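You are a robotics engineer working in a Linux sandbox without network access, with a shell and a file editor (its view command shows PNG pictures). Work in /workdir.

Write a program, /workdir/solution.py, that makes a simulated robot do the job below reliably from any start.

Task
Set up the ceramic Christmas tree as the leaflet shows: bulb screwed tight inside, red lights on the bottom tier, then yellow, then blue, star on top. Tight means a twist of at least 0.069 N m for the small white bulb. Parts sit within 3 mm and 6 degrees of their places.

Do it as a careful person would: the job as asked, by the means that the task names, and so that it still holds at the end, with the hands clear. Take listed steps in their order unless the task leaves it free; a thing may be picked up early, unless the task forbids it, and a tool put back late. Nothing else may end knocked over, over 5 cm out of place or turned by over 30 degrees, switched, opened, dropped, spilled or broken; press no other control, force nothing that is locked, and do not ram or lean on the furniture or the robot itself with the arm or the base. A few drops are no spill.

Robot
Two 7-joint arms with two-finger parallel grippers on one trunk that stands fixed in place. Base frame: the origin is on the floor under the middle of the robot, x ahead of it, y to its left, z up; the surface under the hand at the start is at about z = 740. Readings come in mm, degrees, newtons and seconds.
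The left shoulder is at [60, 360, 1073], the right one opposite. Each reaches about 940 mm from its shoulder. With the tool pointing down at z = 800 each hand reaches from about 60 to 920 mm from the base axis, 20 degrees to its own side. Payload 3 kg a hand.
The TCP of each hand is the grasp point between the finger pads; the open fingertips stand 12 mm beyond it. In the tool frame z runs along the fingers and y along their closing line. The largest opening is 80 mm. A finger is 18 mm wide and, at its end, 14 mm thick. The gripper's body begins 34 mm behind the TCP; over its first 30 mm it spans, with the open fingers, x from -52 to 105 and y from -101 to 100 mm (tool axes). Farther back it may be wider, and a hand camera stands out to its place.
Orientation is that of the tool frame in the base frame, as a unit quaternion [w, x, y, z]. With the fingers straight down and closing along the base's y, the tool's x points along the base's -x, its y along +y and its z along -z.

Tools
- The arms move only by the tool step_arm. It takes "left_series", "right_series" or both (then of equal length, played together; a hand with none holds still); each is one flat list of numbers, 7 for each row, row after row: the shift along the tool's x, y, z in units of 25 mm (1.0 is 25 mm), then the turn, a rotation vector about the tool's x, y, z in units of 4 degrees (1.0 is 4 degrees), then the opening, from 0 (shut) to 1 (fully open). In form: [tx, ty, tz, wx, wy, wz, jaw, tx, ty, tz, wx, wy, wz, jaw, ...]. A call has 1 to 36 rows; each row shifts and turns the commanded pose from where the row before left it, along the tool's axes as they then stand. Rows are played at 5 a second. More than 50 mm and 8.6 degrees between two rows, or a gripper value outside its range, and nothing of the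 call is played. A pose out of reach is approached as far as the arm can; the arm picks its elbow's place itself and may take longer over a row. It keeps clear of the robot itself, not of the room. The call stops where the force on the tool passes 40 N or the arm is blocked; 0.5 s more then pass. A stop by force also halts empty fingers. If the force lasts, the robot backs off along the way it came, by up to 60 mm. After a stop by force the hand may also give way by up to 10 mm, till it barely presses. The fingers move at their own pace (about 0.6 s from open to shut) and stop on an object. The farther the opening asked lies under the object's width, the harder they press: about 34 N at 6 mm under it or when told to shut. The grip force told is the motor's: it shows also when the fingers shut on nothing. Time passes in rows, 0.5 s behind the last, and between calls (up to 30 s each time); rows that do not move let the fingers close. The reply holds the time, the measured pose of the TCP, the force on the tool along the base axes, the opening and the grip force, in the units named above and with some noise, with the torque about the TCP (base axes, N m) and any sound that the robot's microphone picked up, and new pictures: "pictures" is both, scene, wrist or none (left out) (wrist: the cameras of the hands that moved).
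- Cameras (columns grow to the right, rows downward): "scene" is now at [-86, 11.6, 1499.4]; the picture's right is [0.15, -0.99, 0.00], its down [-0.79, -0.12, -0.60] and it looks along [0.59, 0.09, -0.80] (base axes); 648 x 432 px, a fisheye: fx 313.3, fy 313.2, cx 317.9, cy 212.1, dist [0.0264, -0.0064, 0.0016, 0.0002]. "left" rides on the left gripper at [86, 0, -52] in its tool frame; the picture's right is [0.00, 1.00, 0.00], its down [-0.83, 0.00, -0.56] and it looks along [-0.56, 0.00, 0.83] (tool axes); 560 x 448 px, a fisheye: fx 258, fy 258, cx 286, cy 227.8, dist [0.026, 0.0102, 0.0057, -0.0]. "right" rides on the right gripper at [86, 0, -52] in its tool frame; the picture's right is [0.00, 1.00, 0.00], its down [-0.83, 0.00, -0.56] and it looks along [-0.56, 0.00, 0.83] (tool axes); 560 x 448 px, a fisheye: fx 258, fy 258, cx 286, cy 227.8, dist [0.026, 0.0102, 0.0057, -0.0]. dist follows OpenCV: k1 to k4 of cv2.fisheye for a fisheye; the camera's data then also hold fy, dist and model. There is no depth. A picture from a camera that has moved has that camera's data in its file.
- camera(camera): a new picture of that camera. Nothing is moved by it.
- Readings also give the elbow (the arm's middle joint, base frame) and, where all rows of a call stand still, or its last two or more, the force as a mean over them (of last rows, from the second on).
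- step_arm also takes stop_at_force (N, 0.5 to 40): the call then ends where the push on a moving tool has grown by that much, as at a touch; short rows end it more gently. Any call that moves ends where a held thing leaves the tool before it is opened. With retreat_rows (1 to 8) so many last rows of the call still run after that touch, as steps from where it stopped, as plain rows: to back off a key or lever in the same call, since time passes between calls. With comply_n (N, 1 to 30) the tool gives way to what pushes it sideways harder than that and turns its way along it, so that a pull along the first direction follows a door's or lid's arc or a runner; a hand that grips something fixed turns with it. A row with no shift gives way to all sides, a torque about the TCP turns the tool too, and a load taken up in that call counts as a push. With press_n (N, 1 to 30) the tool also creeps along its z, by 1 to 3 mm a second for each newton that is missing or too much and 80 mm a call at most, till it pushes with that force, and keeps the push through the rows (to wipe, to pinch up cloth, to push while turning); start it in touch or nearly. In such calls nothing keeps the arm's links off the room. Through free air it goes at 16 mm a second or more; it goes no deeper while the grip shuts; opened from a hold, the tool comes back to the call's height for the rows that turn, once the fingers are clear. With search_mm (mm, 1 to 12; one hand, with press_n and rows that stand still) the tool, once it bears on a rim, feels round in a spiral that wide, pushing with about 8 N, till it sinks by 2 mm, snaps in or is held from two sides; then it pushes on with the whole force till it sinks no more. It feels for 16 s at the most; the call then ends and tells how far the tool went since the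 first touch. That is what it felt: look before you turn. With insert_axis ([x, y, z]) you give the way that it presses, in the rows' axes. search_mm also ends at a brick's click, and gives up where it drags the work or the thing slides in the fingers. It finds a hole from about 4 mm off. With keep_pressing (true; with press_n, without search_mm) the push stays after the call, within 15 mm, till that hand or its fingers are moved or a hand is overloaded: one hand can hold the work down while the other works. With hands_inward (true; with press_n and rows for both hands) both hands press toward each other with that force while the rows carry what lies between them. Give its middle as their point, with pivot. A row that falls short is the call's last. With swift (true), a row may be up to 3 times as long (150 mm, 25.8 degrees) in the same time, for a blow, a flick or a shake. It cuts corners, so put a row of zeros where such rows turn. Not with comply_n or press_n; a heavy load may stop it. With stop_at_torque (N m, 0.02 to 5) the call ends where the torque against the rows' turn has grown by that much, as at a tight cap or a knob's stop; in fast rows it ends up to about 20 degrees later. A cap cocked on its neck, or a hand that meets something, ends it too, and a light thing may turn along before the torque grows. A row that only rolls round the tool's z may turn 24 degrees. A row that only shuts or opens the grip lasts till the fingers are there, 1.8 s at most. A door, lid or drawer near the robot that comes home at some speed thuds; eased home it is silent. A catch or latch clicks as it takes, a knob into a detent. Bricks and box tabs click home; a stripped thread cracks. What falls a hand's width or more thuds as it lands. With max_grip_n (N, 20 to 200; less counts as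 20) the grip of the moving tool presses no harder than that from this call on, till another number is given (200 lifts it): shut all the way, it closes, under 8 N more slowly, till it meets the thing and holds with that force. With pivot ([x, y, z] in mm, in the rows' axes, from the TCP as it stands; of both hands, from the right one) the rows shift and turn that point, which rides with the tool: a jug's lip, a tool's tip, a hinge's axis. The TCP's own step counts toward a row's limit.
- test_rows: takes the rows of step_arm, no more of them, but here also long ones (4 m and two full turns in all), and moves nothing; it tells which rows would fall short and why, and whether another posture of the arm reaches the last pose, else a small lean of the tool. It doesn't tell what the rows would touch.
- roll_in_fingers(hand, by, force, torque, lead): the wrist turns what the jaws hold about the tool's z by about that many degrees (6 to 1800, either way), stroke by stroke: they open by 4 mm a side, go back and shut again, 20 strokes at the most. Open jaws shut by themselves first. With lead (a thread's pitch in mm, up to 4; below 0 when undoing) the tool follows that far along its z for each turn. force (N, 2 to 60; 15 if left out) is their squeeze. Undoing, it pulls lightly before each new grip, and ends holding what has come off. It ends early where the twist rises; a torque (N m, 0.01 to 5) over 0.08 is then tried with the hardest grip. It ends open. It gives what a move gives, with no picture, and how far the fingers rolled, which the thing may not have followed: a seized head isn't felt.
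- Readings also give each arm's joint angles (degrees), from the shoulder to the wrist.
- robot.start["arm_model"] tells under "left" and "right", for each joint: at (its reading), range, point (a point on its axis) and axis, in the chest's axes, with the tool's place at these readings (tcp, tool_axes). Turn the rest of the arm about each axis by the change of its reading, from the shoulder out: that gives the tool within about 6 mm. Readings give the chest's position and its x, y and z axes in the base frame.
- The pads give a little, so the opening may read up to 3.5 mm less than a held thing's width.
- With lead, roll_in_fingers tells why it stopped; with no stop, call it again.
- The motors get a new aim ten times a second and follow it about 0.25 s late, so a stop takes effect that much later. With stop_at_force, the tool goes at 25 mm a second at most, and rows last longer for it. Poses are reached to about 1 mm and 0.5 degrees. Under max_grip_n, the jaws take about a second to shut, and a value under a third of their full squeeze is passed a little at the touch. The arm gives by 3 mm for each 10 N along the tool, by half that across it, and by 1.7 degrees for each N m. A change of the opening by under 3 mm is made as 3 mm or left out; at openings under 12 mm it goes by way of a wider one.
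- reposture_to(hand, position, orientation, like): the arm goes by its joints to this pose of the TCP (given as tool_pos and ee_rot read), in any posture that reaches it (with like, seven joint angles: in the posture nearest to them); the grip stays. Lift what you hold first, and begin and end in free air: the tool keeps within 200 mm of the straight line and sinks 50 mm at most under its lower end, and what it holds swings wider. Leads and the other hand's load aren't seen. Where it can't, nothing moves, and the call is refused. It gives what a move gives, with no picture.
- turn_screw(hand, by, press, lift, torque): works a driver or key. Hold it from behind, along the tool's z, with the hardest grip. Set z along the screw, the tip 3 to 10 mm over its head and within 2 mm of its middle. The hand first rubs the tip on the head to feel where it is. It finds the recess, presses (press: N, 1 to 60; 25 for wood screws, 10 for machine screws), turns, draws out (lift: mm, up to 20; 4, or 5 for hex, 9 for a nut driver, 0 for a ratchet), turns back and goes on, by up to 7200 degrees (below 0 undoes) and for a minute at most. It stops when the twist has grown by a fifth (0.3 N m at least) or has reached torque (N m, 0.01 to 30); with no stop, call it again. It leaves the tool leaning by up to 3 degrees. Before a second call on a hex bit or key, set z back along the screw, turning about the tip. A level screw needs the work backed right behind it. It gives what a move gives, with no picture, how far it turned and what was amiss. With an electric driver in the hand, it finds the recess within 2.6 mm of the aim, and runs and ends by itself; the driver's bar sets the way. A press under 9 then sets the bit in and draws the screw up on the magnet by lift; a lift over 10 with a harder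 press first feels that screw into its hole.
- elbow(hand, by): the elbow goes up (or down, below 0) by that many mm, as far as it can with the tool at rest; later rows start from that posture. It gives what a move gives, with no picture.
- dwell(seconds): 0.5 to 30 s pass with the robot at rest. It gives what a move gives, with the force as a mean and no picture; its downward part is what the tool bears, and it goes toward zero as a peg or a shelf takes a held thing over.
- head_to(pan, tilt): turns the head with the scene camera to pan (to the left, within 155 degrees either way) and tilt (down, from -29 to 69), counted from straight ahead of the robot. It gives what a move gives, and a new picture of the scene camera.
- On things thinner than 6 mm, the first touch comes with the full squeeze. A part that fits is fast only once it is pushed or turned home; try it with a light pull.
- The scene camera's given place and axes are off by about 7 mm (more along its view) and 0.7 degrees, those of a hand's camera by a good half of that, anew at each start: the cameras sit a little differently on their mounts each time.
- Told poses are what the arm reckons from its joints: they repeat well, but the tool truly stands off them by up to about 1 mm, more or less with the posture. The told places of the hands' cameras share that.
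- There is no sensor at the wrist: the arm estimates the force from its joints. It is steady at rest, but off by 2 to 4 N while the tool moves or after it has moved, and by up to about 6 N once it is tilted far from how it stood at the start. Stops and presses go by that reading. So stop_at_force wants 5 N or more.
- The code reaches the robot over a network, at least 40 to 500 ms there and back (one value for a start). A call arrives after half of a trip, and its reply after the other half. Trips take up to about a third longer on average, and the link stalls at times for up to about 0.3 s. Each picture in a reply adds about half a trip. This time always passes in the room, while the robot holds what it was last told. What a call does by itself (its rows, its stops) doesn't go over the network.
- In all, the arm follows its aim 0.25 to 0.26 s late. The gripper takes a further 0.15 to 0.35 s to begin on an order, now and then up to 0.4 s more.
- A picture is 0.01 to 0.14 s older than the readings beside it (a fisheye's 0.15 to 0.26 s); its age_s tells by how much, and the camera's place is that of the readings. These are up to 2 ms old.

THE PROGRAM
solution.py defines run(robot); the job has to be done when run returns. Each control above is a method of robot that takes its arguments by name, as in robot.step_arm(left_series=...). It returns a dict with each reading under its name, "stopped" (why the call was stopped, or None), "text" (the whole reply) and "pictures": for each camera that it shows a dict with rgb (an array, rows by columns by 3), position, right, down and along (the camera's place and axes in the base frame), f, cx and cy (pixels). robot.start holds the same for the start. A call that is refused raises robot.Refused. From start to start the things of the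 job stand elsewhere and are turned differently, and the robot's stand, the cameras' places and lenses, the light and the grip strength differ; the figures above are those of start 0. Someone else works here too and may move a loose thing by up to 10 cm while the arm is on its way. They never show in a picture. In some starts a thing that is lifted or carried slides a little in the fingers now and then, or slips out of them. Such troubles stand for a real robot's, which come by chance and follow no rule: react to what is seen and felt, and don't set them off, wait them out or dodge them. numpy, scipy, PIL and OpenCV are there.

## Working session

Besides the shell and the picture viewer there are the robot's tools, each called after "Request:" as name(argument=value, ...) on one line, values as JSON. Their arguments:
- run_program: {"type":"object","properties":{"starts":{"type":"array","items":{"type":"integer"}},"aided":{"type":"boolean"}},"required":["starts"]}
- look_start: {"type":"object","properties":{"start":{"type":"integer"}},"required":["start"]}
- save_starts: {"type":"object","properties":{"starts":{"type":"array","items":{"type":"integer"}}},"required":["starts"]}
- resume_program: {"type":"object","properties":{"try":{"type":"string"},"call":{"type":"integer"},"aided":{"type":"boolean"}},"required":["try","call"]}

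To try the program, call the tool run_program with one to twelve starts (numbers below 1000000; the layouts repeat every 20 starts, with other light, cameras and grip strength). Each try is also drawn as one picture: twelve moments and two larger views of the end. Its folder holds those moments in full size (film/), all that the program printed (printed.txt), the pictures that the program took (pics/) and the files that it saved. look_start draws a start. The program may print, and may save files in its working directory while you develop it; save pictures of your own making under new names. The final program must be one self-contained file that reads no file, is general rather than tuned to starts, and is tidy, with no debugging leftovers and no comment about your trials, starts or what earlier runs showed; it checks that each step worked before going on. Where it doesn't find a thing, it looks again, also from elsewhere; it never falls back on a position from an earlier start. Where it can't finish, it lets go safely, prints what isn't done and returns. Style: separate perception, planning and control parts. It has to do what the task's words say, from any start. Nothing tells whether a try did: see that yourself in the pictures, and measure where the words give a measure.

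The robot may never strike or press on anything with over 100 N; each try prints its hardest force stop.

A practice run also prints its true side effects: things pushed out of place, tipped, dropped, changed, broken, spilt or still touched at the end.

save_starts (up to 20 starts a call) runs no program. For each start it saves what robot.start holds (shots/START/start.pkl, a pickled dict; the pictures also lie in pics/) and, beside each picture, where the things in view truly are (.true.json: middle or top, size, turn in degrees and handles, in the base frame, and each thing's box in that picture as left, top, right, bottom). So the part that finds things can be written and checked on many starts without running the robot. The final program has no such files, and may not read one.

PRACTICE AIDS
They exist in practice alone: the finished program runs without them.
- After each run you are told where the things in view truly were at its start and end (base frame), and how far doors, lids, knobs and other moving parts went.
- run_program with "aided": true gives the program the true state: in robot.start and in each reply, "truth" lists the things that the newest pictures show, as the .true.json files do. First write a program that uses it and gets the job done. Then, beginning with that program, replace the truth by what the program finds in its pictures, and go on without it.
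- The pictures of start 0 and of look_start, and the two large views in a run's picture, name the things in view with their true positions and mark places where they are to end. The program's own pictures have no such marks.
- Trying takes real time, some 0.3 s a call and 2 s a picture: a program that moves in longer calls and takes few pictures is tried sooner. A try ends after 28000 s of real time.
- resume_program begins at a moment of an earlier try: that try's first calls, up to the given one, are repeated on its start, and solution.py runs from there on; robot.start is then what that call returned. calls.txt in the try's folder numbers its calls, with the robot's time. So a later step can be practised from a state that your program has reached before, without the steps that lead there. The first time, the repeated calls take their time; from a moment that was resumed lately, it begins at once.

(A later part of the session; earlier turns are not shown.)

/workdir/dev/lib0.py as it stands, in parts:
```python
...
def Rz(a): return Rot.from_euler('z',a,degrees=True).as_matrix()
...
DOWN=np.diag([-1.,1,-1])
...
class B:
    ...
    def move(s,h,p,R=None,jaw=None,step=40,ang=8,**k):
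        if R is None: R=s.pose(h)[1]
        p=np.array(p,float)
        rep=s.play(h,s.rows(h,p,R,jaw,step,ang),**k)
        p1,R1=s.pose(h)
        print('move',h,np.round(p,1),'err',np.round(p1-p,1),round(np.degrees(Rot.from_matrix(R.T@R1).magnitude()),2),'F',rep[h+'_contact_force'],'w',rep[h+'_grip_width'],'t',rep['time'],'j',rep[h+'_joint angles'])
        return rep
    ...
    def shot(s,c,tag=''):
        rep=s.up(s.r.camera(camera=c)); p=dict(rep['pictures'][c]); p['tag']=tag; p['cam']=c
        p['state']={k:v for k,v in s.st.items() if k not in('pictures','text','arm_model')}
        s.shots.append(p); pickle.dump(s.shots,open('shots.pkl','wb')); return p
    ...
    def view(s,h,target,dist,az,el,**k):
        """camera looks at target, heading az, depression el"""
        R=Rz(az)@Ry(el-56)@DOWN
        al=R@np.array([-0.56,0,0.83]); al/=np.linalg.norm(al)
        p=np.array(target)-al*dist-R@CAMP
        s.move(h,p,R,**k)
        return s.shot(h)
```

Request:
run_program(starts=[0], aided=true)

```text
start 0: the program ran to its end; ended at 43 s after 31 calls; force stops 0; side effects: none; picture: runs/003_start0/film.png
truly, at the start (base frame, mm): tree base middle [552.0, -7.0, 770.0], turned -117.0 degrees; ceramic tree middle [494.0, 219.0, 842.0], turned 27.0 degrees; red peg light middle [476.0, -182.0, 766.0], turned 146.0 degrees; red peg light middle [717.0, -135.0, 766.0], turned -9.0 degrees; red peg light middle [642.0, -395.0, 757.0], turned 80.0 degrees; red peg light middle [665.0, -102.0, 766.0], turned -177.0 degrees; red peg light middle [434.0, -302.0, 757.0], turned 46.0 degrees; yellow peg light middle [494.0, -133.0, 766.0], turned 51.0 degrees; yellow peg light middle [498.0, -396.0, 757.0], turned -76.0 degrees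; yellow peg light middle [717.0, 1.0, 766.0], turned -162.0 degrees; yellow peg light middle [552.0, -320.0, 766.0], turned -100.0 degrees; blue peg light middle [456.0, -140.0, 757.0], turned 53.0 degrees; blue peg light middle [701.0, -48.0, 766.0], turned 36.0 degrees; blue peg light middle [487.0, -227.0, 766.0], turned -99.0 degrees; orange star middle [640.0, -330.0, 780.0], turned -90.0 degrees; small white bulb middle [675.0, 197.0, 759.0], turned 1.0 degrees
truly, at the end (base frame, mm): tree base middle [552.0, -7.0, 770.0], turned -117.0 degrees; ceramic tree middle [494.0, 219.0, 842.0], turned 27.0 degrees; red peg light middle [476.0, -182.0, 766.0], turned 146.0 degrees; red peg light middle [717.0, -135.0, 766.0], turned -9.0 degrees; red peg light middle [642.0, -395.0, 757.0], turned 80.0 degrees; red peg light middle [665.0, -102.0, 766.0], turned -177.0 degrees; red peg light middle [434.0, -302.0, 757.0], turned 46.0 degrees; yellow peg light middle [494.0, -133.0, 766.0], turned 51.0 degrees; yellow peg light middle [498.0, -396.0, 757.0], turned -76.0 degrees; yellow peg light middle [717.0, 1.0, 766.0], turned -162.0 degrees; yellow peg light middle [552.0, -320.0, 766.0], turned -100.0 degrees; blue peg light middle [456.0, -140.0, 757.0], turned 53.0 degrees; blue peg light middle [701.0, -48.0, 766.0], turned 36.0 degrees; blue peg light middle [487.0, -227.0, 766.0], turned -99.0 degrees; orange star middle [640.0, -330.0, 780.0], turned -90.0 degrees; small white bulb middle [675.0, 197.0, 759.0], turned 1.0 degrees
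t 1.8 j [7.4, -29.6, -5.3, 143.8, -2.7, 65.5, 4.0]
move right [ 764.8  -60.  1009.6] err [ 0.3 -0.3  0.3] 0.33 F [0.3, 1.3, 0.4] w 79.9 t 5.1 j [18.5, 30.6, 6.2, 93.8, -30.7, 30.4, 46.0]
taken
move right [ 819.2    0.  1034.2] err [-0.3 -0.2 -0.6] 0.27 F [-1.2, -1.0, -1.1] w 79.9 t 7.5 j [22.1, 44.7, 7.7, 66.9, -27.2, 43.2, 42.0]
move right [ 819.2 -120.  1034.2] err [-0.3  1.5 -0.1] 0.43 F [-0.5, -1.0, -0.3] w 79.9 t 9.1 j [11.9, 34.1, 8.0, 85.3, -24.8, 33.0, 35.2]
move right [ 809.6 -120.   930.9] err [ 0.6 -0.8  1.4] 0.68 F [-0.3, -1.1, 0.0] w 79.9 t 10.9 j [12.9, 41.3, 6.3, 86.8, -25.5, 29.0, 36.8]
move right [809.6   0.  930.9] err [-1.5 -0.3 -0.6] 0.38 F [0.2, -0.7, -2.0] w 79.9 t 12.9 j [23.0, 50.9, 5.8, 69.2, -25.0, 39.1, 42.3]
move right [520. -50. 950.] err [ 0.5 -0.9  0.5] 0.36 F [0.2, 0.9, -0.9] w 79.9 t 15.7 j [13.5, 10.6, 20.6, 124.9, -5.0, 45.0, 37.3]
move right [537.3  -7.  877.2] err [ 0.1 -0.1 -0.2] 0.34 F [0.6, -0.9, -1.6] w 79.9 t 17.2 j [18.3, 24.5, 18.5, 117.5, -11.5, 40.0, 44.1]
move right [581.6  -7.  855.1] err [-0.1 -0.1 -0.1] 0.43 F [0.8, 0.6, -0.6] w 79.9 t 18.8 j [14.1, 43.1, 20.8, 88.5, -1.8, 70.9, 32.7]
move right [ 520. -200.  950.] err [-0.4  1.8  0.8] 0.36 F [-0.1, -0.2, -1.7] w 79.9 t 21.8 j [1.7, 0.0, 17.7, 138.1, 0.3, 42.1, 19.2]
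move right [ 636.5 -330.   860.6] err [-0.8 -1.6  1.9] 0.38 F [1.4, -0.2, 0.4] w 79.9 t 24.3 j [-6.3, 22.8, 9.1, 121.8, -6.2, 35.7, 7.4]
move right [ 483.5 -200.   840.6] err [-0.1 -0.8 -2.1] 0.34 F [-1.1, -0.6, 0.4] w 79.9 t 27.3 j [5.7, 11.1, 13.8, 146.6, -7.5, 22.7, 26.1]
move right [ 500. -300. 1050.] err [ 0.3 -0.8  0.6] 0.23 F [0.5, -0.3, -1.0] w 79.9 t 29.5 j [-3.5, -16.6, 10.7, 139.6, 3.7, 56.8, 4.6]
move left [ 522.2  219.  1021.9] err [-0.7 -0.1 -0.1] 0.29 F [-0.7, 1.4, 1.9] w 79.9 t 31.2 j [13.3, 9.1, 0.8, 112.0, 6.7, 87.4, 12.0]
move left [ 445.8  219.  1007. ] err [-0.6  0.4  0. ] 0.36 F [0.7, 0.8, 0.9] w 79.9 t 33.1 j [15.6, -19.1, 4.4, 149.3, 2.2, 49.6, 18.4]
move left [ 600.  250. 1050.] err [ 0.9 -0.5  0.6] 0.32 F [0.5, -0.3, -0.7] w 79.9 t 35.2 j [11.1, 2.1, 0.4, 119.0, -0.2, 59.2, 11.7]
move left [ 700.  200. 1050.] err [0.  0.4 0.4] 0.23 F [0.4, 0.8, 0.2] w 79.9 t 38.3 j [7.1, 20.7, 8.1, 93.8, -3.4, 65.9, -73.8]
move left [675.  206.1 848.9] err [ 0.8 -0.4 -0.1] 0.23 F [0.4, 1.2, 0.4] w 79.9 t 40.2 j [8.7, 32.1, 5.6, 108.1, -4.8, 40.0, -73.1]
move left [ 700.  200. 1050.] err [-1.7  1.6 -1.1] 0.11 F [-0.2, 0.3, -0.2] w 79.9 t 42.5 j [7.5, 20.3, 7.5, 94.4, -3.0, 65.6, -74.4]
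```

```bash
cd /workdir; ls runs/003_start0 runs/003_start0/pics; head -5 runs/003_start0/printed.txt; head -5 runs/003_start0/calls.txt | cut -c1-300
cat > dev/sheet.py <<'E'
import sys,cv2,numpy as np
def sheet(files,out,cols=3,scale=1.0):
    ims=[cv2.imread(f) if isinstance(f,str) else f for f in files]
    h=max(i.shape[0] for i in ims); w=max(i.shape[1] for i in ims)
    ims=[cv2.copyMakeBorder(i,0,h-i.shape[0],0,w-i.shape[1],cv2.BORDER_CONSTANT) for i in ims]
    while len(ims)%cols: ims.append(ims[0]*0)
    S=np.vstack([np.hstack(ims[i:i+cols]) for i in range(0,len(ims),cols)])
    if scale!=1: S=cv2.resize(S,None,fx=scale,fy=scale,interpolation=cv2.INTER_CUBIC if scale>1 else cv2.INTER_AREA)
    cv2.imwrite(out,S)
if __name__=='__main__':
    sheet(sys.argv[4:],sys.argv[1],int(sys.argv[2]),float(sys.argv[3]))
E
python3 - <<'E'
import sys; sys.path.insert(0,'/workdir/dev')
from sheet import *
import glob
f=sorted(glob.glob('/workdir/runs/003_start0/pics/*.png')); print(f)
f=[x for x in f if '/000_' not in x]
sheet([cv2.rotate(cv2.imread(x),cv2.ROTATE_180) for x in f[1:5]],'/workdir/dev/a.png',2,1.7)
sheet([cv2.rotate(cv2.imread(x),cv2.ROTATE_180) for x in f[5:9]],'/workdir/dev/b.png',2,1.5)
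sheet([cv2.rotate(cv2.imread(x),cv2.ROTATE_180) for x in f[9:]+f[:1]],'/workdir/dev/c.png',2,1.5)
E
```

```text
runs/003_start0:
calls.txt
film
film.png
pics
printed.txt
shots.pkl
solution.py

runs/003_start0/pics:
000_left.json
000_left.png
000_right.json
000_right.png
000_scene.json
000_scene.png
004_right.json
004_right.png
006_right.json
006_right.png
008_right.json
008_right.png
011_right.json
011_right.png
013_right.json
013_right.png
017_right.json
017_right.png
019_right.json
019_right.png
023_right.json
023_right.png
025_right.json
025_right.png
029_left.json
029_left.png
031_left.json
031_left.png
037_left.json
037_left.png
dict_keys(['stopped', 'text', 'time', 'left_tool_pos', 'left_ee_rot', 'left_contact_force', 'left_ft_torque', 'left_grip_width', 'left_finger_force', 'left_joint angles', 'left_elbow', 'right_tool_pos', 'right_ee_rot', 'right_contact_force', 'right_ft_torque', 'right_grip_width', 'right_finger_force', 'right_joint angles', 'right_elbow', 'chest position', 'chest axes', 'head pan, tilt', 'truth', 'pictures', 'arm_model'])
[{'name': 'tree base', 'centre': [552.0, -7.0, 770.0], 'size': [124.0, 124.0, 42.0], 'yaw': -117.0, 'tilt': 0, 'foot_top_z': [749.0, 791.0]}, {'name': 'ceramic tree', 'centre': [494.0, 219.0, 842.0], 'size': [173.0, 176.0, 187.0], 'yaw': 27.0, 'tilt': 0, 'foot_top_z': [749.0, 936.0]}, {'name': 'red peg light', 'centre': [476.0, -182.0, 766.0], 'size': [12.0, 12.0, 34.0], 'yaw': 146.0, 'tilt': 0, 'foot_top_z': [749.0, 782.0]}, {'name': 'red peg light', 'centre': [717.0, -135.0, 766.0], 'size': [12.0, 12.0, 34.0], 'yaw': -9.0, 'tilt': 0, 'foot_top_z': [749.0, 782.0]}, {'name': 'red peg light', '
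move left [ 450.  350. 1100.] err [-1.1 -0.2 -0.8] 0.4 F [1.5, 0.3, 0.6] w 79.9 t 1.8 j [7.4, -29.6, -5.3, 143.8, -2.7, 65.5, 4.0]
move right [ 764.8  -60.  1009.6] err [ 0.3 -0.3  0.3] 0.33 F [0.3, 1.3, 0.4] w 79.9 t 5.1 j [18.5, 30.6, 6.2, 93.8, -30.7, 30.4, 46.0]
taken
1 1.8 s step_arm
2 5.1 s step_arm
3 5.3 s camera
4 7.5 s step_arm
5 7.7 s camera
['/workdir/runs/003_start0/pics/000_left.png', '/workdir/runs/003_start0/pics/000_right.png', '/workdir/runs/003_start0/pics/000_scene.png', '/workdir/runs/003_start0/pics/004_right.png', '/workdir/runs/003_start0/pics/006_right.png', '/workdir/runs/003_start0/pics/008_right.png', '/workdir/runs/003_start0/pics/011_right.png', '/workdir/runs/003_start0/pics/013_right.png', '/workdir/runs/003_start0/pics/017_right.png', '/workdir/runs/003_start0/pics/019_right.png', '/workdir/runs/003_start0/pics/023_right.png', '/workdir/runs/003_start0/pics/025_right.png', '/workdir/runs/003_start0/pics/029_left.png', '/workdir/runs/003_start0/pics/031_left.png', '/workdir/runs/003_start0/pics/037_left.png']
```

View /workdir/dev/a.png

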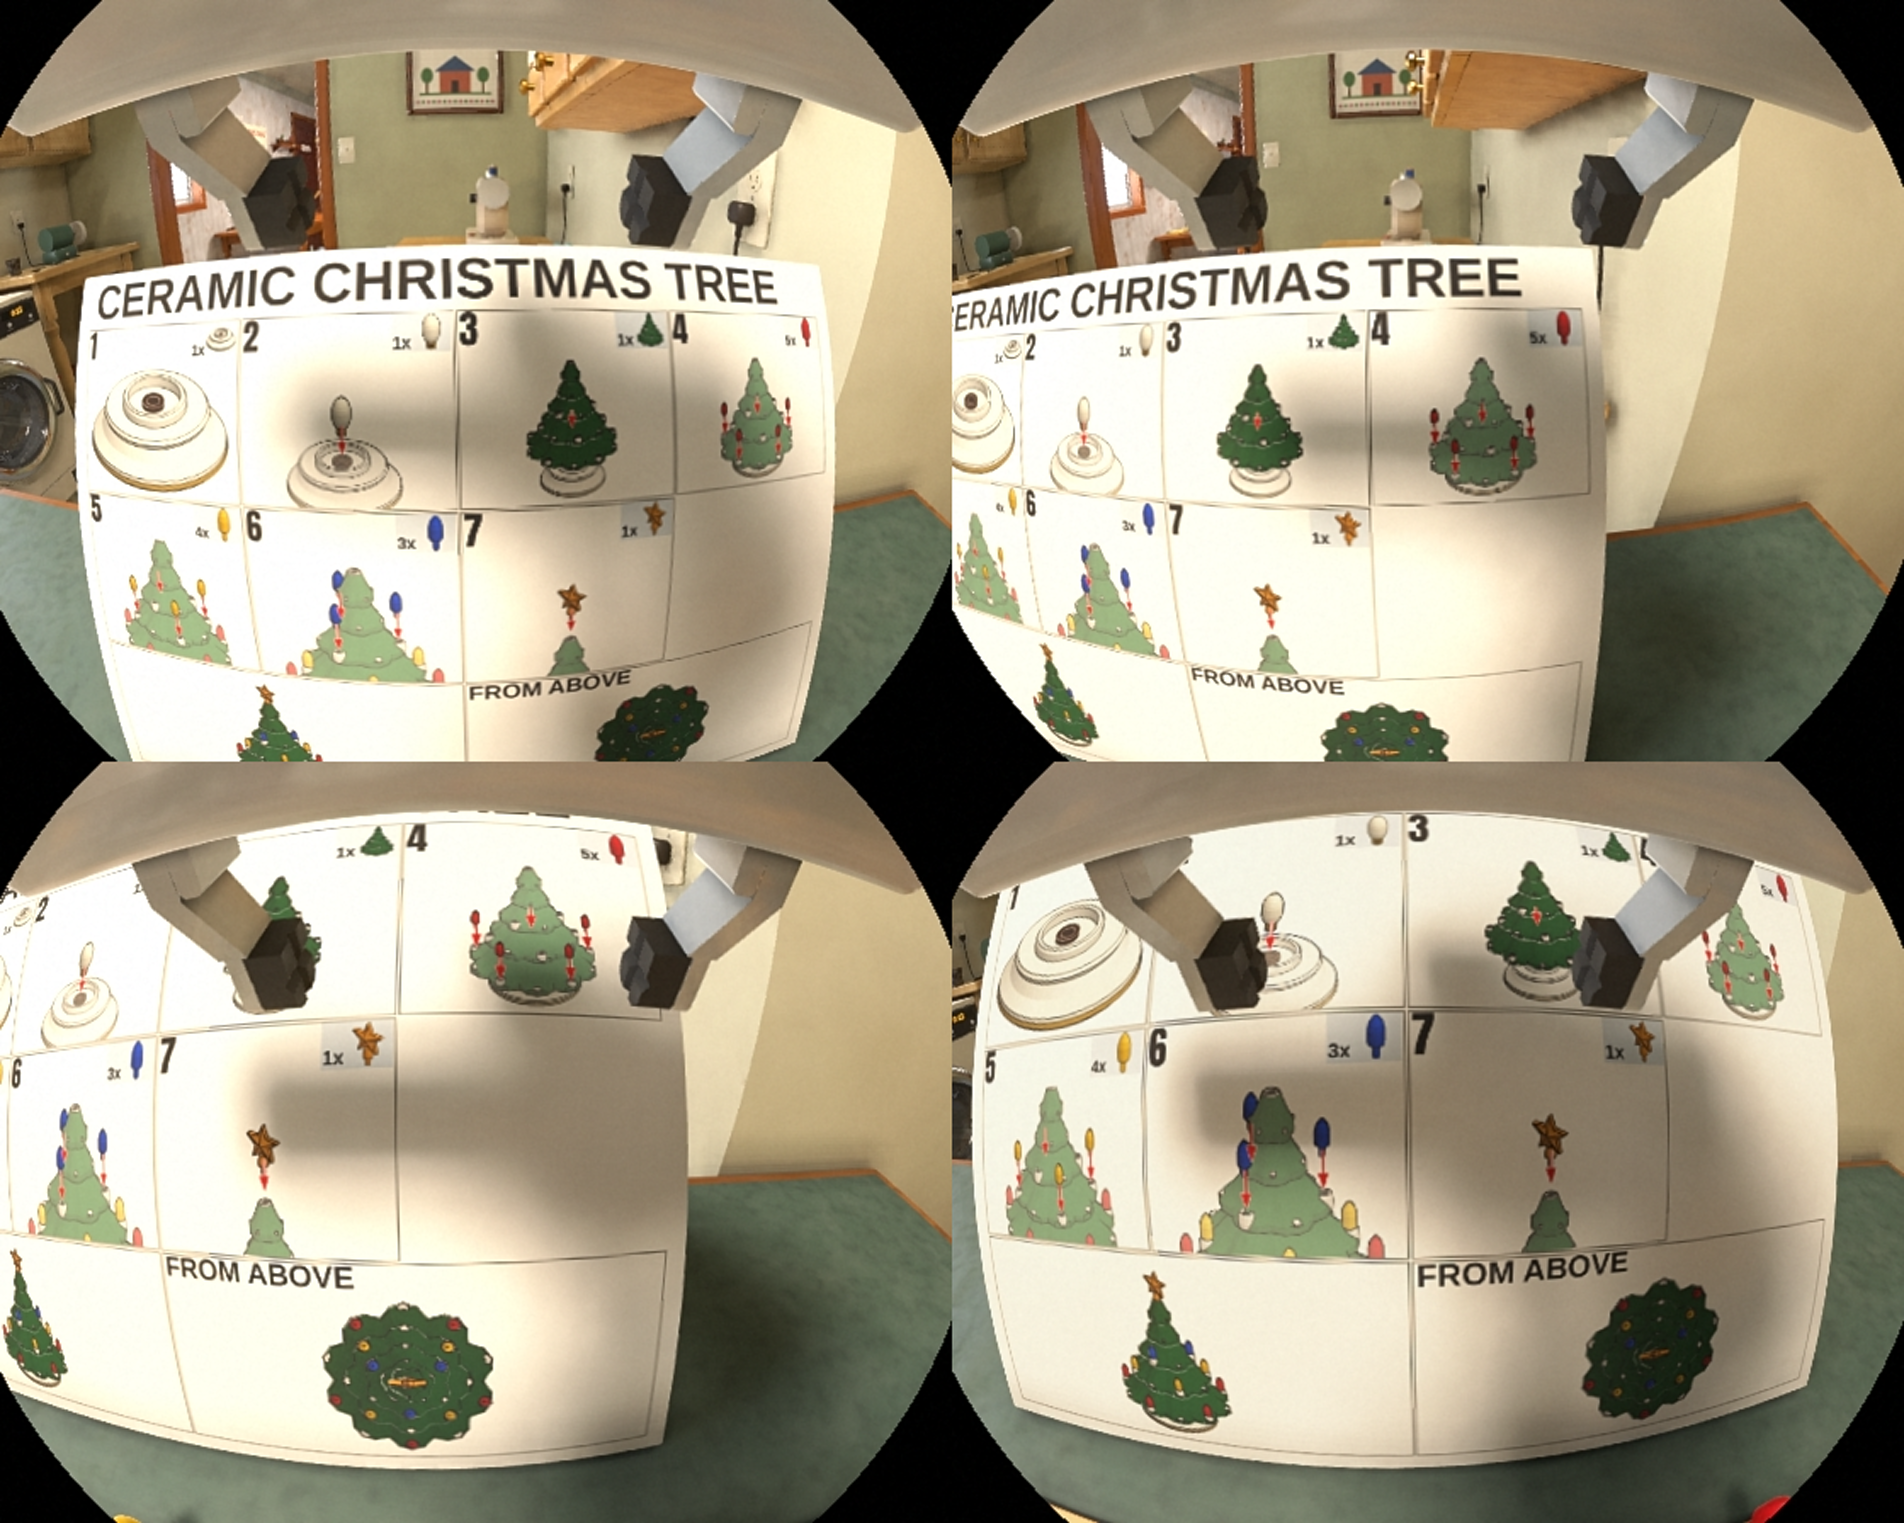

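View /workdir/dev/b.png

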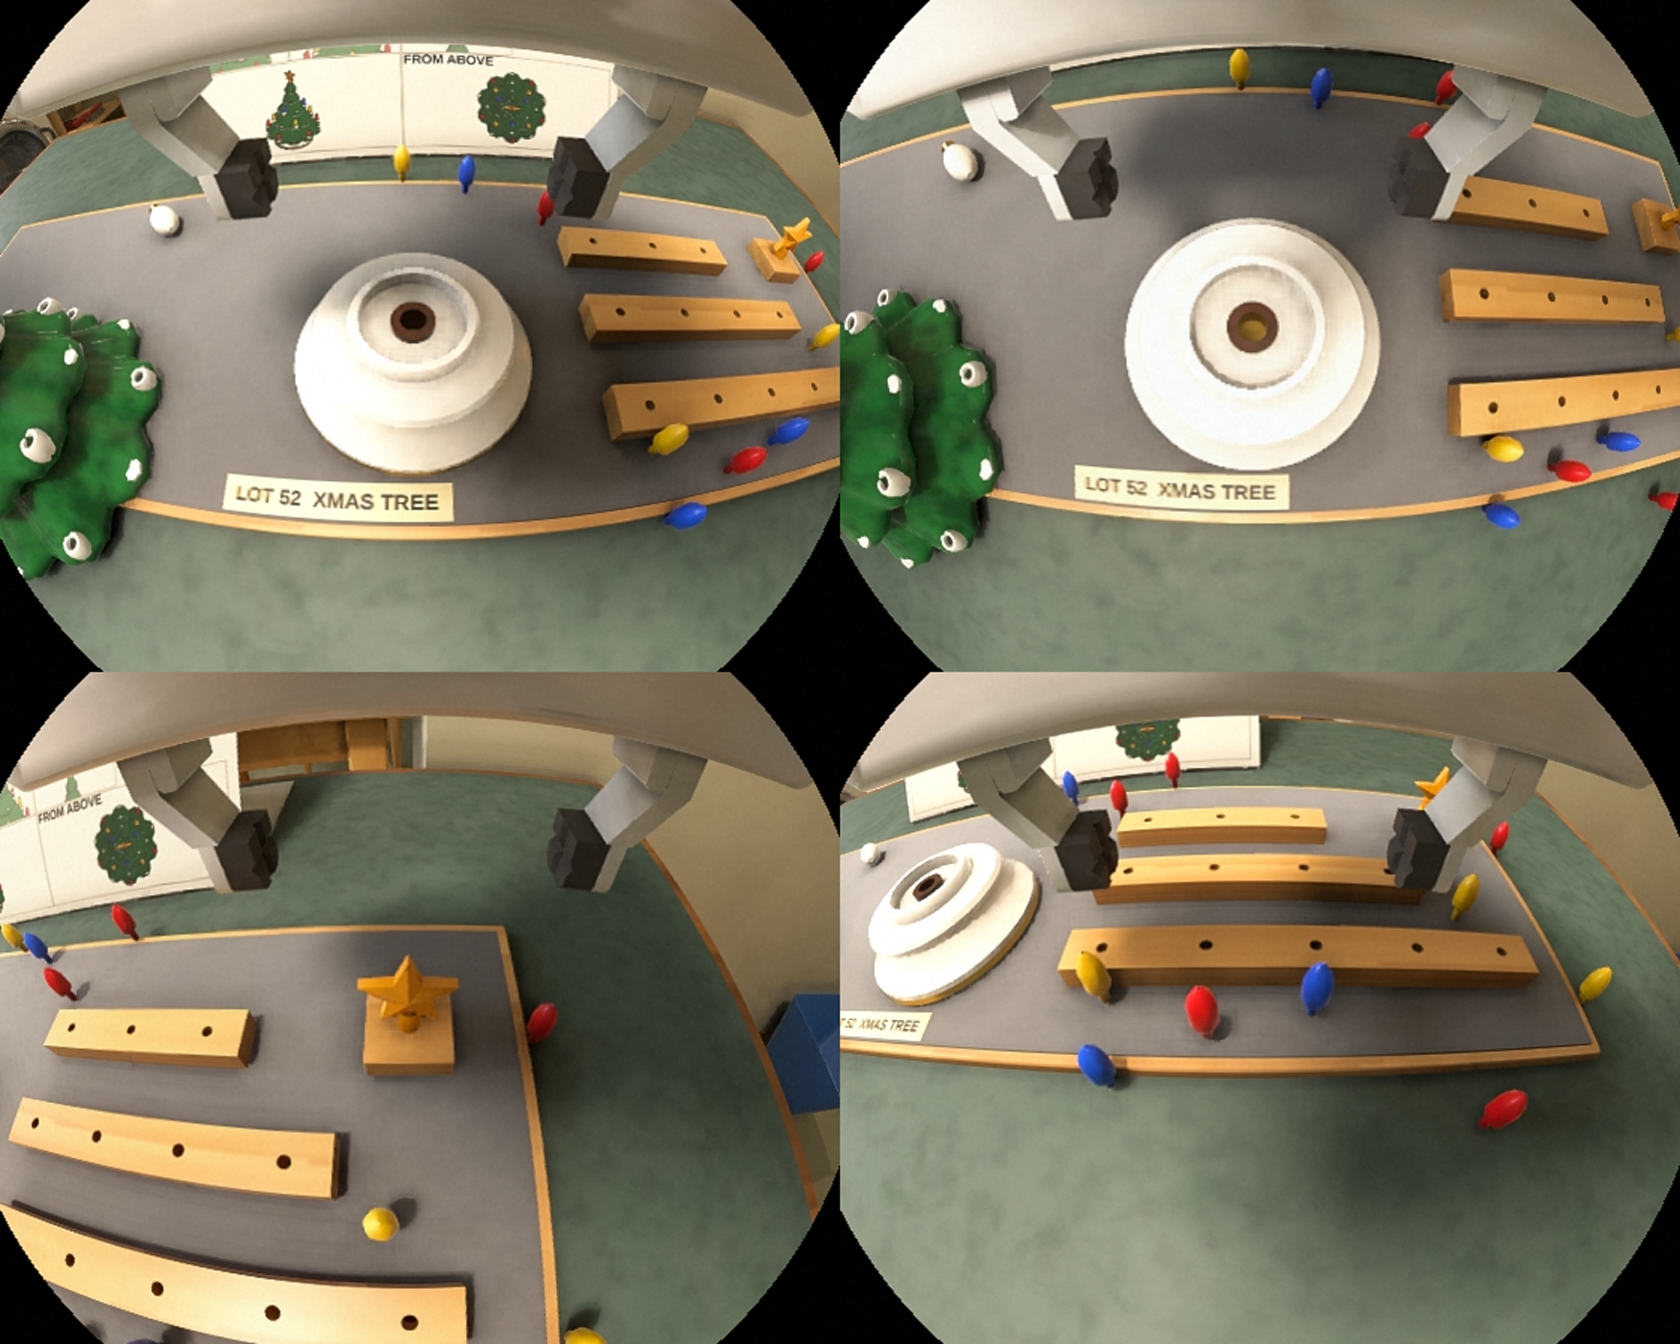

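View /workdir/dev/c.png

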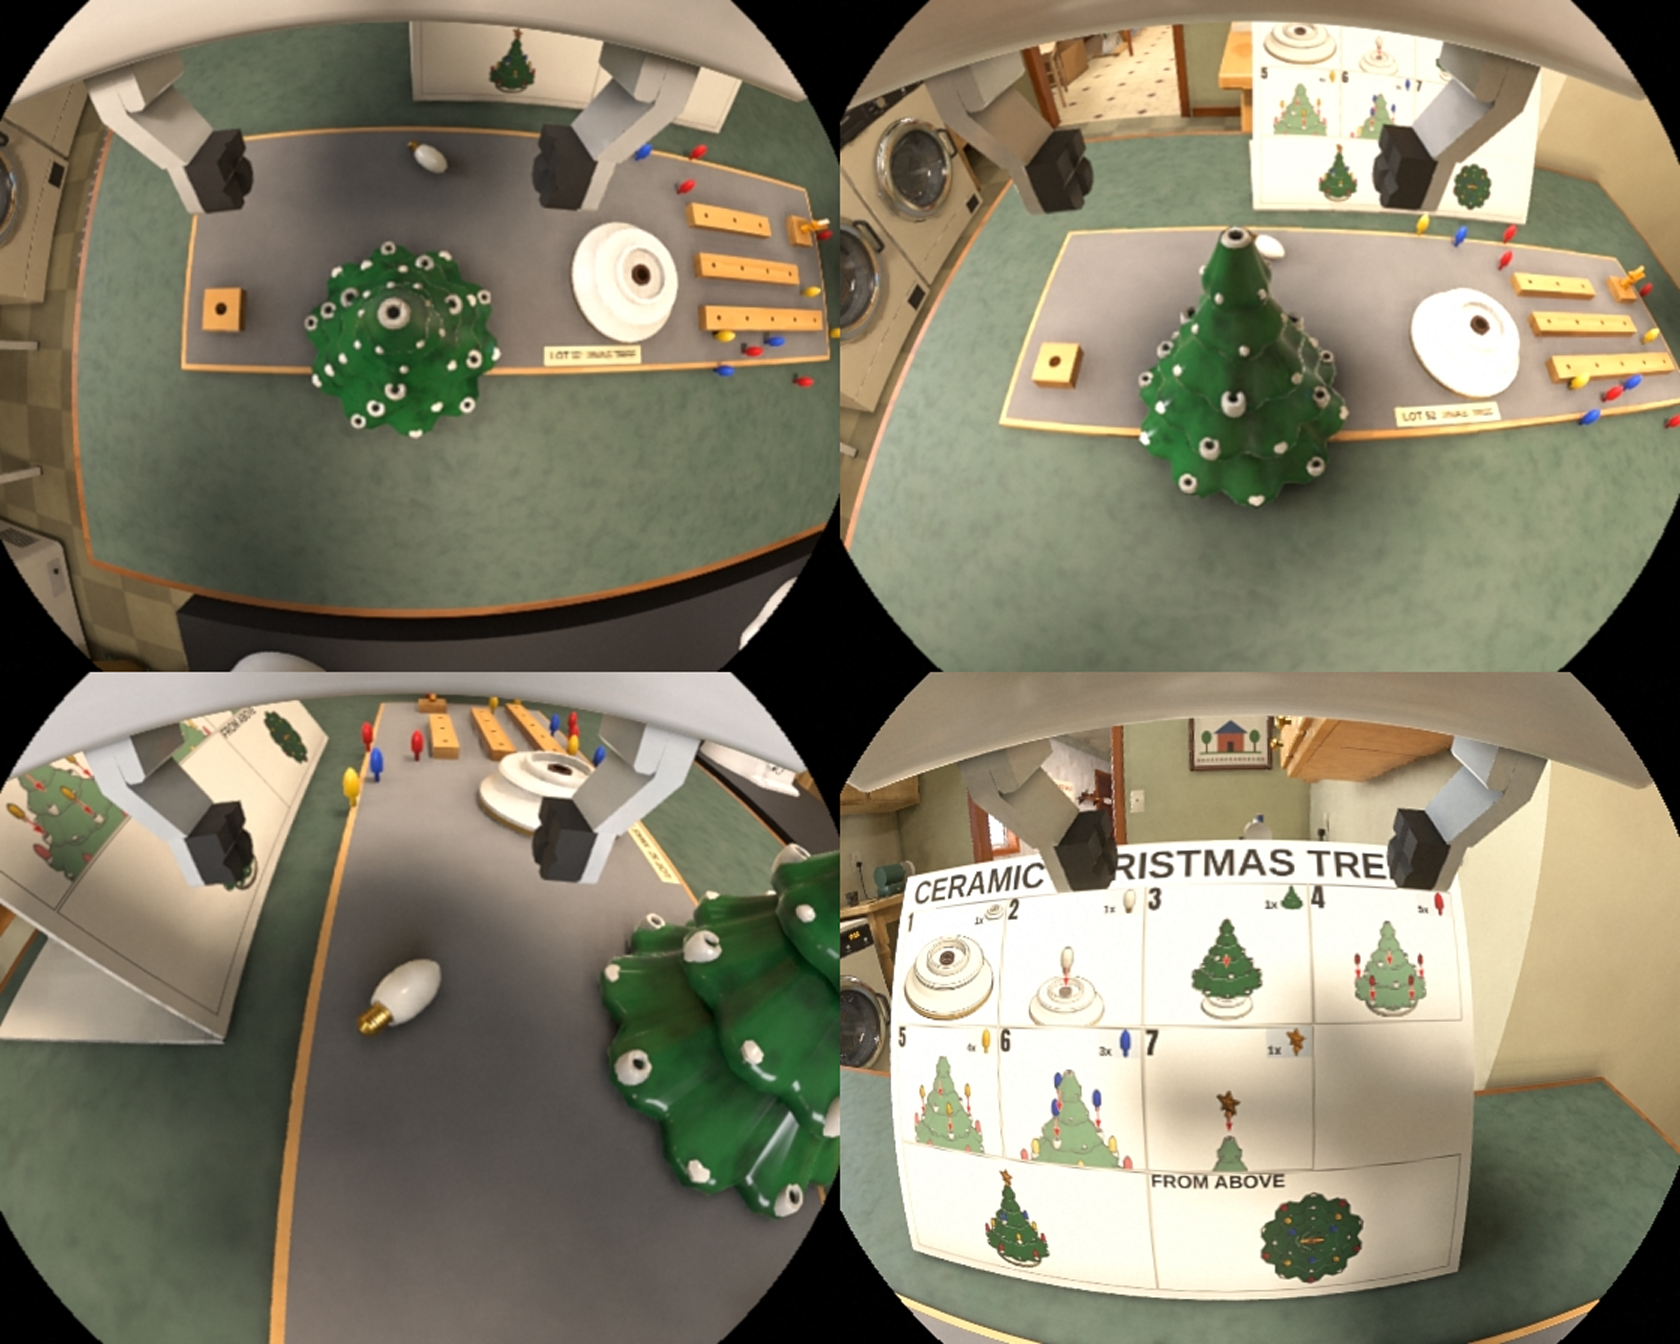

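View /workdir/runs/003_start0/film.png

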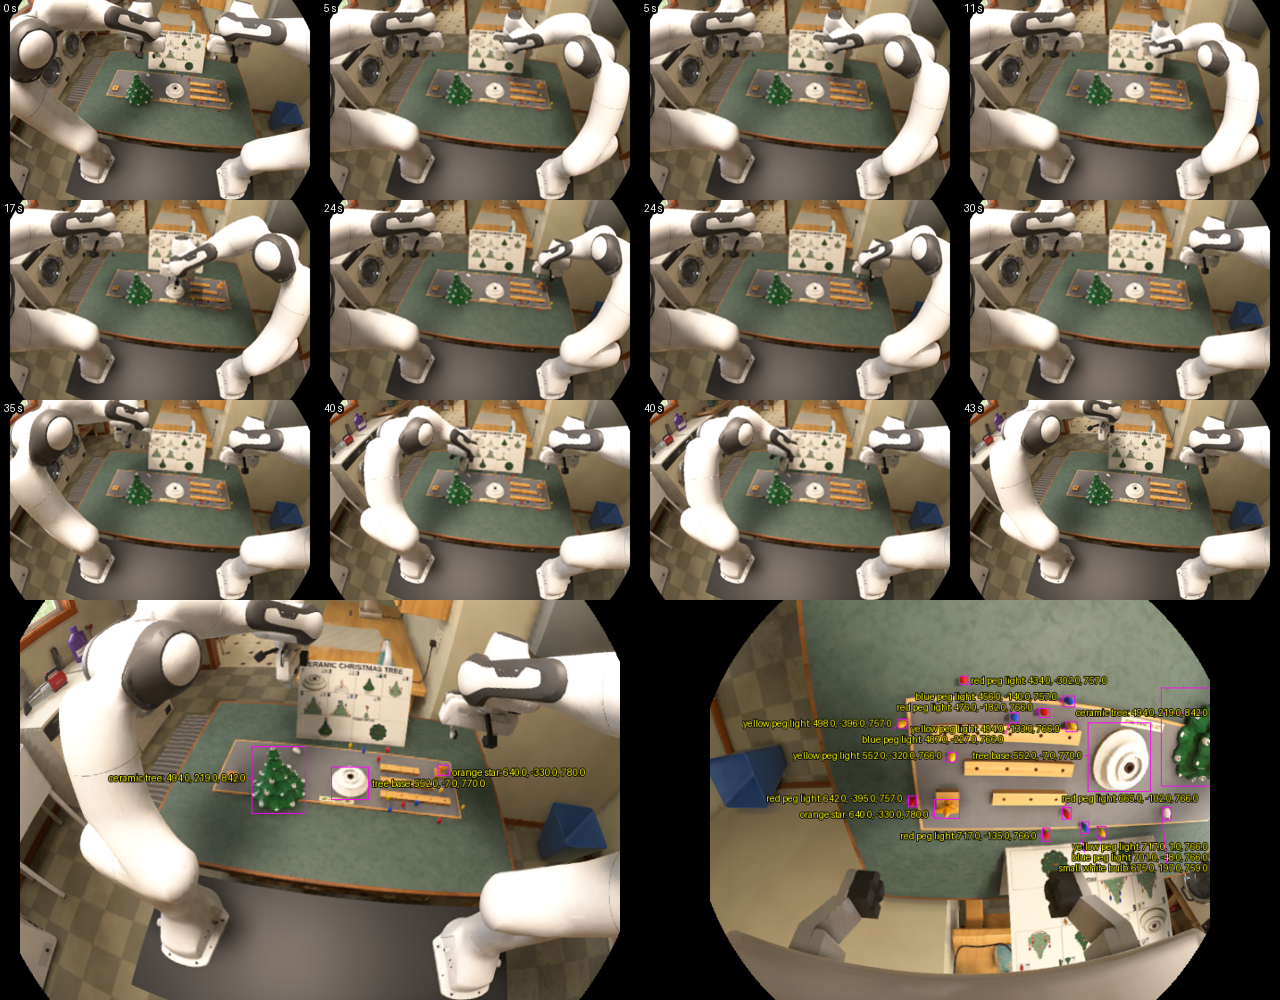

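```bash
cd /workdir; cat dev/lib0.py > solution.py; cat >> solution.py <<'E'
def run(robot):
    b=B(robot)
    b.move('right',[450,-350,1100],DOWN)
    T=np.array([494,219,850.])
    b.move('left',[494,219,1080],DOWN)
    for az in [0,45,90,-45,-90,-135]:
        b.move('left',[494,219,1080],Rz(az)@DOWN)
        b.view('left',T,210,az,85)
        b.view('left',T,230,az,56)
        if az in (0,45,-45,90):
            b.view('left',T,260,az,35)
            b.view('left',T+[0,0,-10],250,az,15)
            b.view('left',T,260,az,45)
    b.move('left',[494,219,1080],DOWN)
    # hand pictures
    b.move('left',[500,150,1100],DOWN)
    b.move('right',[500,-200,1100],Rz(90)@DOWN)
    H=np.array([500,150,1160.])
    b.view('right',H,330,90,10)
    b.move('left',[500,150,1100],Rz(90)@DOWN); b.shot('right')
    b.move('left',[500,150,1100],Rz(-90)@DOWN); b.shot('right')
    b.move('left',[500,80,1160],DOWN,jaw=0.15); b.shot('right');  b.shot('scene')
E
```

```text
(no output)
```

Request:
run_program(starts=[0], aided=true)

```text
start 0: the program ran to its end; ended at 85 s after 68 calls; force stops 0; side effects: none; picture: runs/004_start0/film.png
truly, at the start (base frame, mm): tree base middle [552.0, -7.0, 770.0], turned -117.0 degrees; ceramic tree middle [494.0, 219.0, 842.0], turned 27.0 degrees; red peg light middle [476.0, -182.0, 766.0], turned 146.0 degrees; red peg light middle [717.0, -135.0, 766.0], turned -9.0 degrees; red peg light middle [642.0, -395.0, 757.0], turned 80.0 degrees; red peg light middle [665.0, -102.0, 766.0], turned -177.0 degrees; red peg light middle [434.0, -302.0, 757.0], turned 46.0 degrees; yellow peg light middle [494.0, -133.0, 766.0], turned 51.0 degrees; yellow peg light middle [498.0, -396.0, 757.0], turned -76.0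 degrees; yellow peg light middle [717.0, 1.0, 766.0], turned -162.0 degrees; yellow peg light middle [552.0, -320.0, 766.0], turned -100.0 degrees; blue peg light middle [456.0, -140.0, 757.0], turned 53.0 degrees; blue peg light middle [701.0, -48.0, 766.0], turned 36.0 degrees; blue peg light middle [487.0, -227.0, 766.0], turned -99.0 degrees; orange star middle [640.0, -330.0, 780.0], turned -90.0 degrees; small white bulb middle [675.0, 197.0, 759.0], turned 1.0 degrees
truly, at the end (base frame, mm): tree base middle [552.0, -7.0, 770.0], turned -117.0 degrees; ceramic tree middle [494.0, 219.0, 842.0], turned 27.0 degrees; red peg light middle [717.0, -135.0, 766.0], turned -9.0 degrees; red peg light middle [665.0, -102.0, 766.0], turned -177.0 degrees; yellow peg light middle [717.0, 1.0, 766.0], turned -162.0 degrees; yellow peg light middle [552.0, -320.0, 766.0], turned -100.0 degrees; blue peg light middle [701.0, -48.0, 766.0], turned 36.0 degrees; orange star middle [640.0, -330.0, 780.0], turned -90.0 degrees; small white bulb middle [675.0, 197.0, 759.0], turned 1.0 degrees; grey felt board middle [590.0, 30.0, 752.0], turned -90.0 degrees
4.7, -44.0]
move left [516.4 196.6 972. ] err [-0.3  0.5  0.5] 0.45 F [1.5, -2.1, 3.0] w 79.9 t 42.9 j [-32.7, 23.3, 61.3, 114.7, -26.5, 85.3, -3.1]
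move left [463.8 249.2 988.7] err [ 1.4 -0.3 -0.6] 0.45 F [0.5, 0.4, -0.3] w 79.9 t 44.8 j [-37.3, -24.7, 52.9, 147.8, 25.7, 50.4, -49.4]
move left [413.3 299.7 981.4] err [-1.2  0.4  0. ] 0.28 F [-0.1, 2.3, -0.9] w 79.9 t 46.6 j [-20.0, -36.9, 31.3, 167.4, 53.0, 39.4, -76.5]
move left [393.3 319.7 921.8] err [-0.2 -0.5  0.5] 0.15 F [-0.7, 0.9, -2.2] w 79.9 t 48.2 j [-11.4, -26.1, 17.8, 173.1, 96.6, 31.6, -125.4]
move left [430.7 282.3 999.2] err [ 0.8  0.4 -0.8] 0.45 F [0.0, 1.1, -1.1] w 79.9 t 50.3 j [-24.0, -33.3, 35.9, 159.0, 36.4, 46.1, -61.5]
move left [ 494.  219. 1080.] err [-0.5  0.8  0.4] 0.18 F [0.8, 0.5, 0.1] w 79.9 t 52.8 j [-23.3, -20.9, 38.4, 134.5, 14.4, 62.7, -83.4]
move left [494.  187.3 972. ] err [ 0.  -1.3  0.7] 0.41 F [1.4, -1.1, 1.8] w 79.9 t 54.4 j [-29.5, 4.8, 60.6, 130.3, -31.5, 67.3, -40.7]
move left [494.  261.6 988.7] err [ 0.3  0.7 -0.6] 0.75 F [0.8, 0.3, -0.5] w 79.9 t 56.2 j [-30.8, -14.6, 43.3, 143.7, 14.1, 48.2, -88.5]
move left [ 494.  219. 1080.] err [ 0.1 -0.3 -0.5] 0.52 F [-0.3, 0.7, -0.7] w 79.9 t 58.6 j [-21.3, -20.3, 36.7, 134.7, 13.3, 62.2, -127.2]
move left [471.6 196.6 972. ] err [-0.4  0.4  0.2] 0.37 F [1.3, -1.5, -0.7] w 79.9 t 60.1 j [-34.0, -25.1, 64.1, 152.1, -10.1, 31.9, -97.4]
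move left [524.2 249.2 988.7] err [-0.2 -0.2 -0.4] 0.76 F [-0.3, -0.3, -0.1] w 79.9 t 61.9 j [-28.4, -7.7, 41.6, 138.5, 7.5, 47.1, -127.6]
move left [ 494.  219. 1080.] err [ 0.9 -0.7  0. ] 0.68 F [0.8, -0.1, -1.2] w 79.9 t 66.4 j [-44.9, -30.4, 56.7, 133.1, 26.8, 67.3, -2.7]
move left [ 500.  150. 1100.] err [-0.1 -0.3 -0.1] 0.49 F [0.4, 1.1, 0.2] w 79.9 t 67.5 j [-45.5, -28.2, 63.2, 125.7, 26.1, 70.2, 5.0]
move right [ 500. -200. 1100.] err [-0.5  0.1  0.4] 0.14 F [0.1, -1.2, 0.4] w 79.9 t 70.6 j [23.7, -15.0, -3.4, 130.7, -1.1, 64.3, -69.2]
move right [ 500.   -77.8 1243. ] err [ 0.8 -0.9  0.6] 0.35 F [0.3, 0.3, -0.2] w 79.9 t 72.7 j [33.1, -18.2, -11.1, 122.7, 44.6, 62.8, -84.8]
move left [ 500.  150. 1100.] err [-0.3  0.1 -0.1] 0.3 F [0.3, -0.2, 0.3] w 79.9 t 76.1 j [-59.2, -46.5, 68.7, 124.2, 43.4, 80.2, 82.3]
move left [ 500.  150. 1100.] err [-0.1  0.3  0.6] 123.24 F [0.9, 0.2, 0.2] w 79.9 t 79.0 j [-87.9, -98.7, 54.2, 119.5, 79.3, 125.2, 118.8]
move left [ 500.   80. 1160.] err [-0.5  0.4 -0.4] 0.5 F [0.6, 0.9, 0.1] w 11.5 t 83.9 j [-70.5, -63.9, 65.7, 108.8, 56.9, 102.4, -8.9]
```

```bash
cd /workdir; python3 - <<'E'
import sys; sys.path.insert(0,'/workdir/dev')
from sheet import *
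import pickle
S=pickle.load(open('runs/004_start0/shots.pkl','rb')); print(len(S))
im=[cv2.rotate(s['rgb'][...,::-1].copy(),cv2.ROTATE_180) for s in S]
sheet([im[i] for i in (0,1,2,3,13,18)],'dev/a.png',3,1.15)
sheet(im[-5:-1],'dev/b.png',2,1.4)
E
```

```text
29
```

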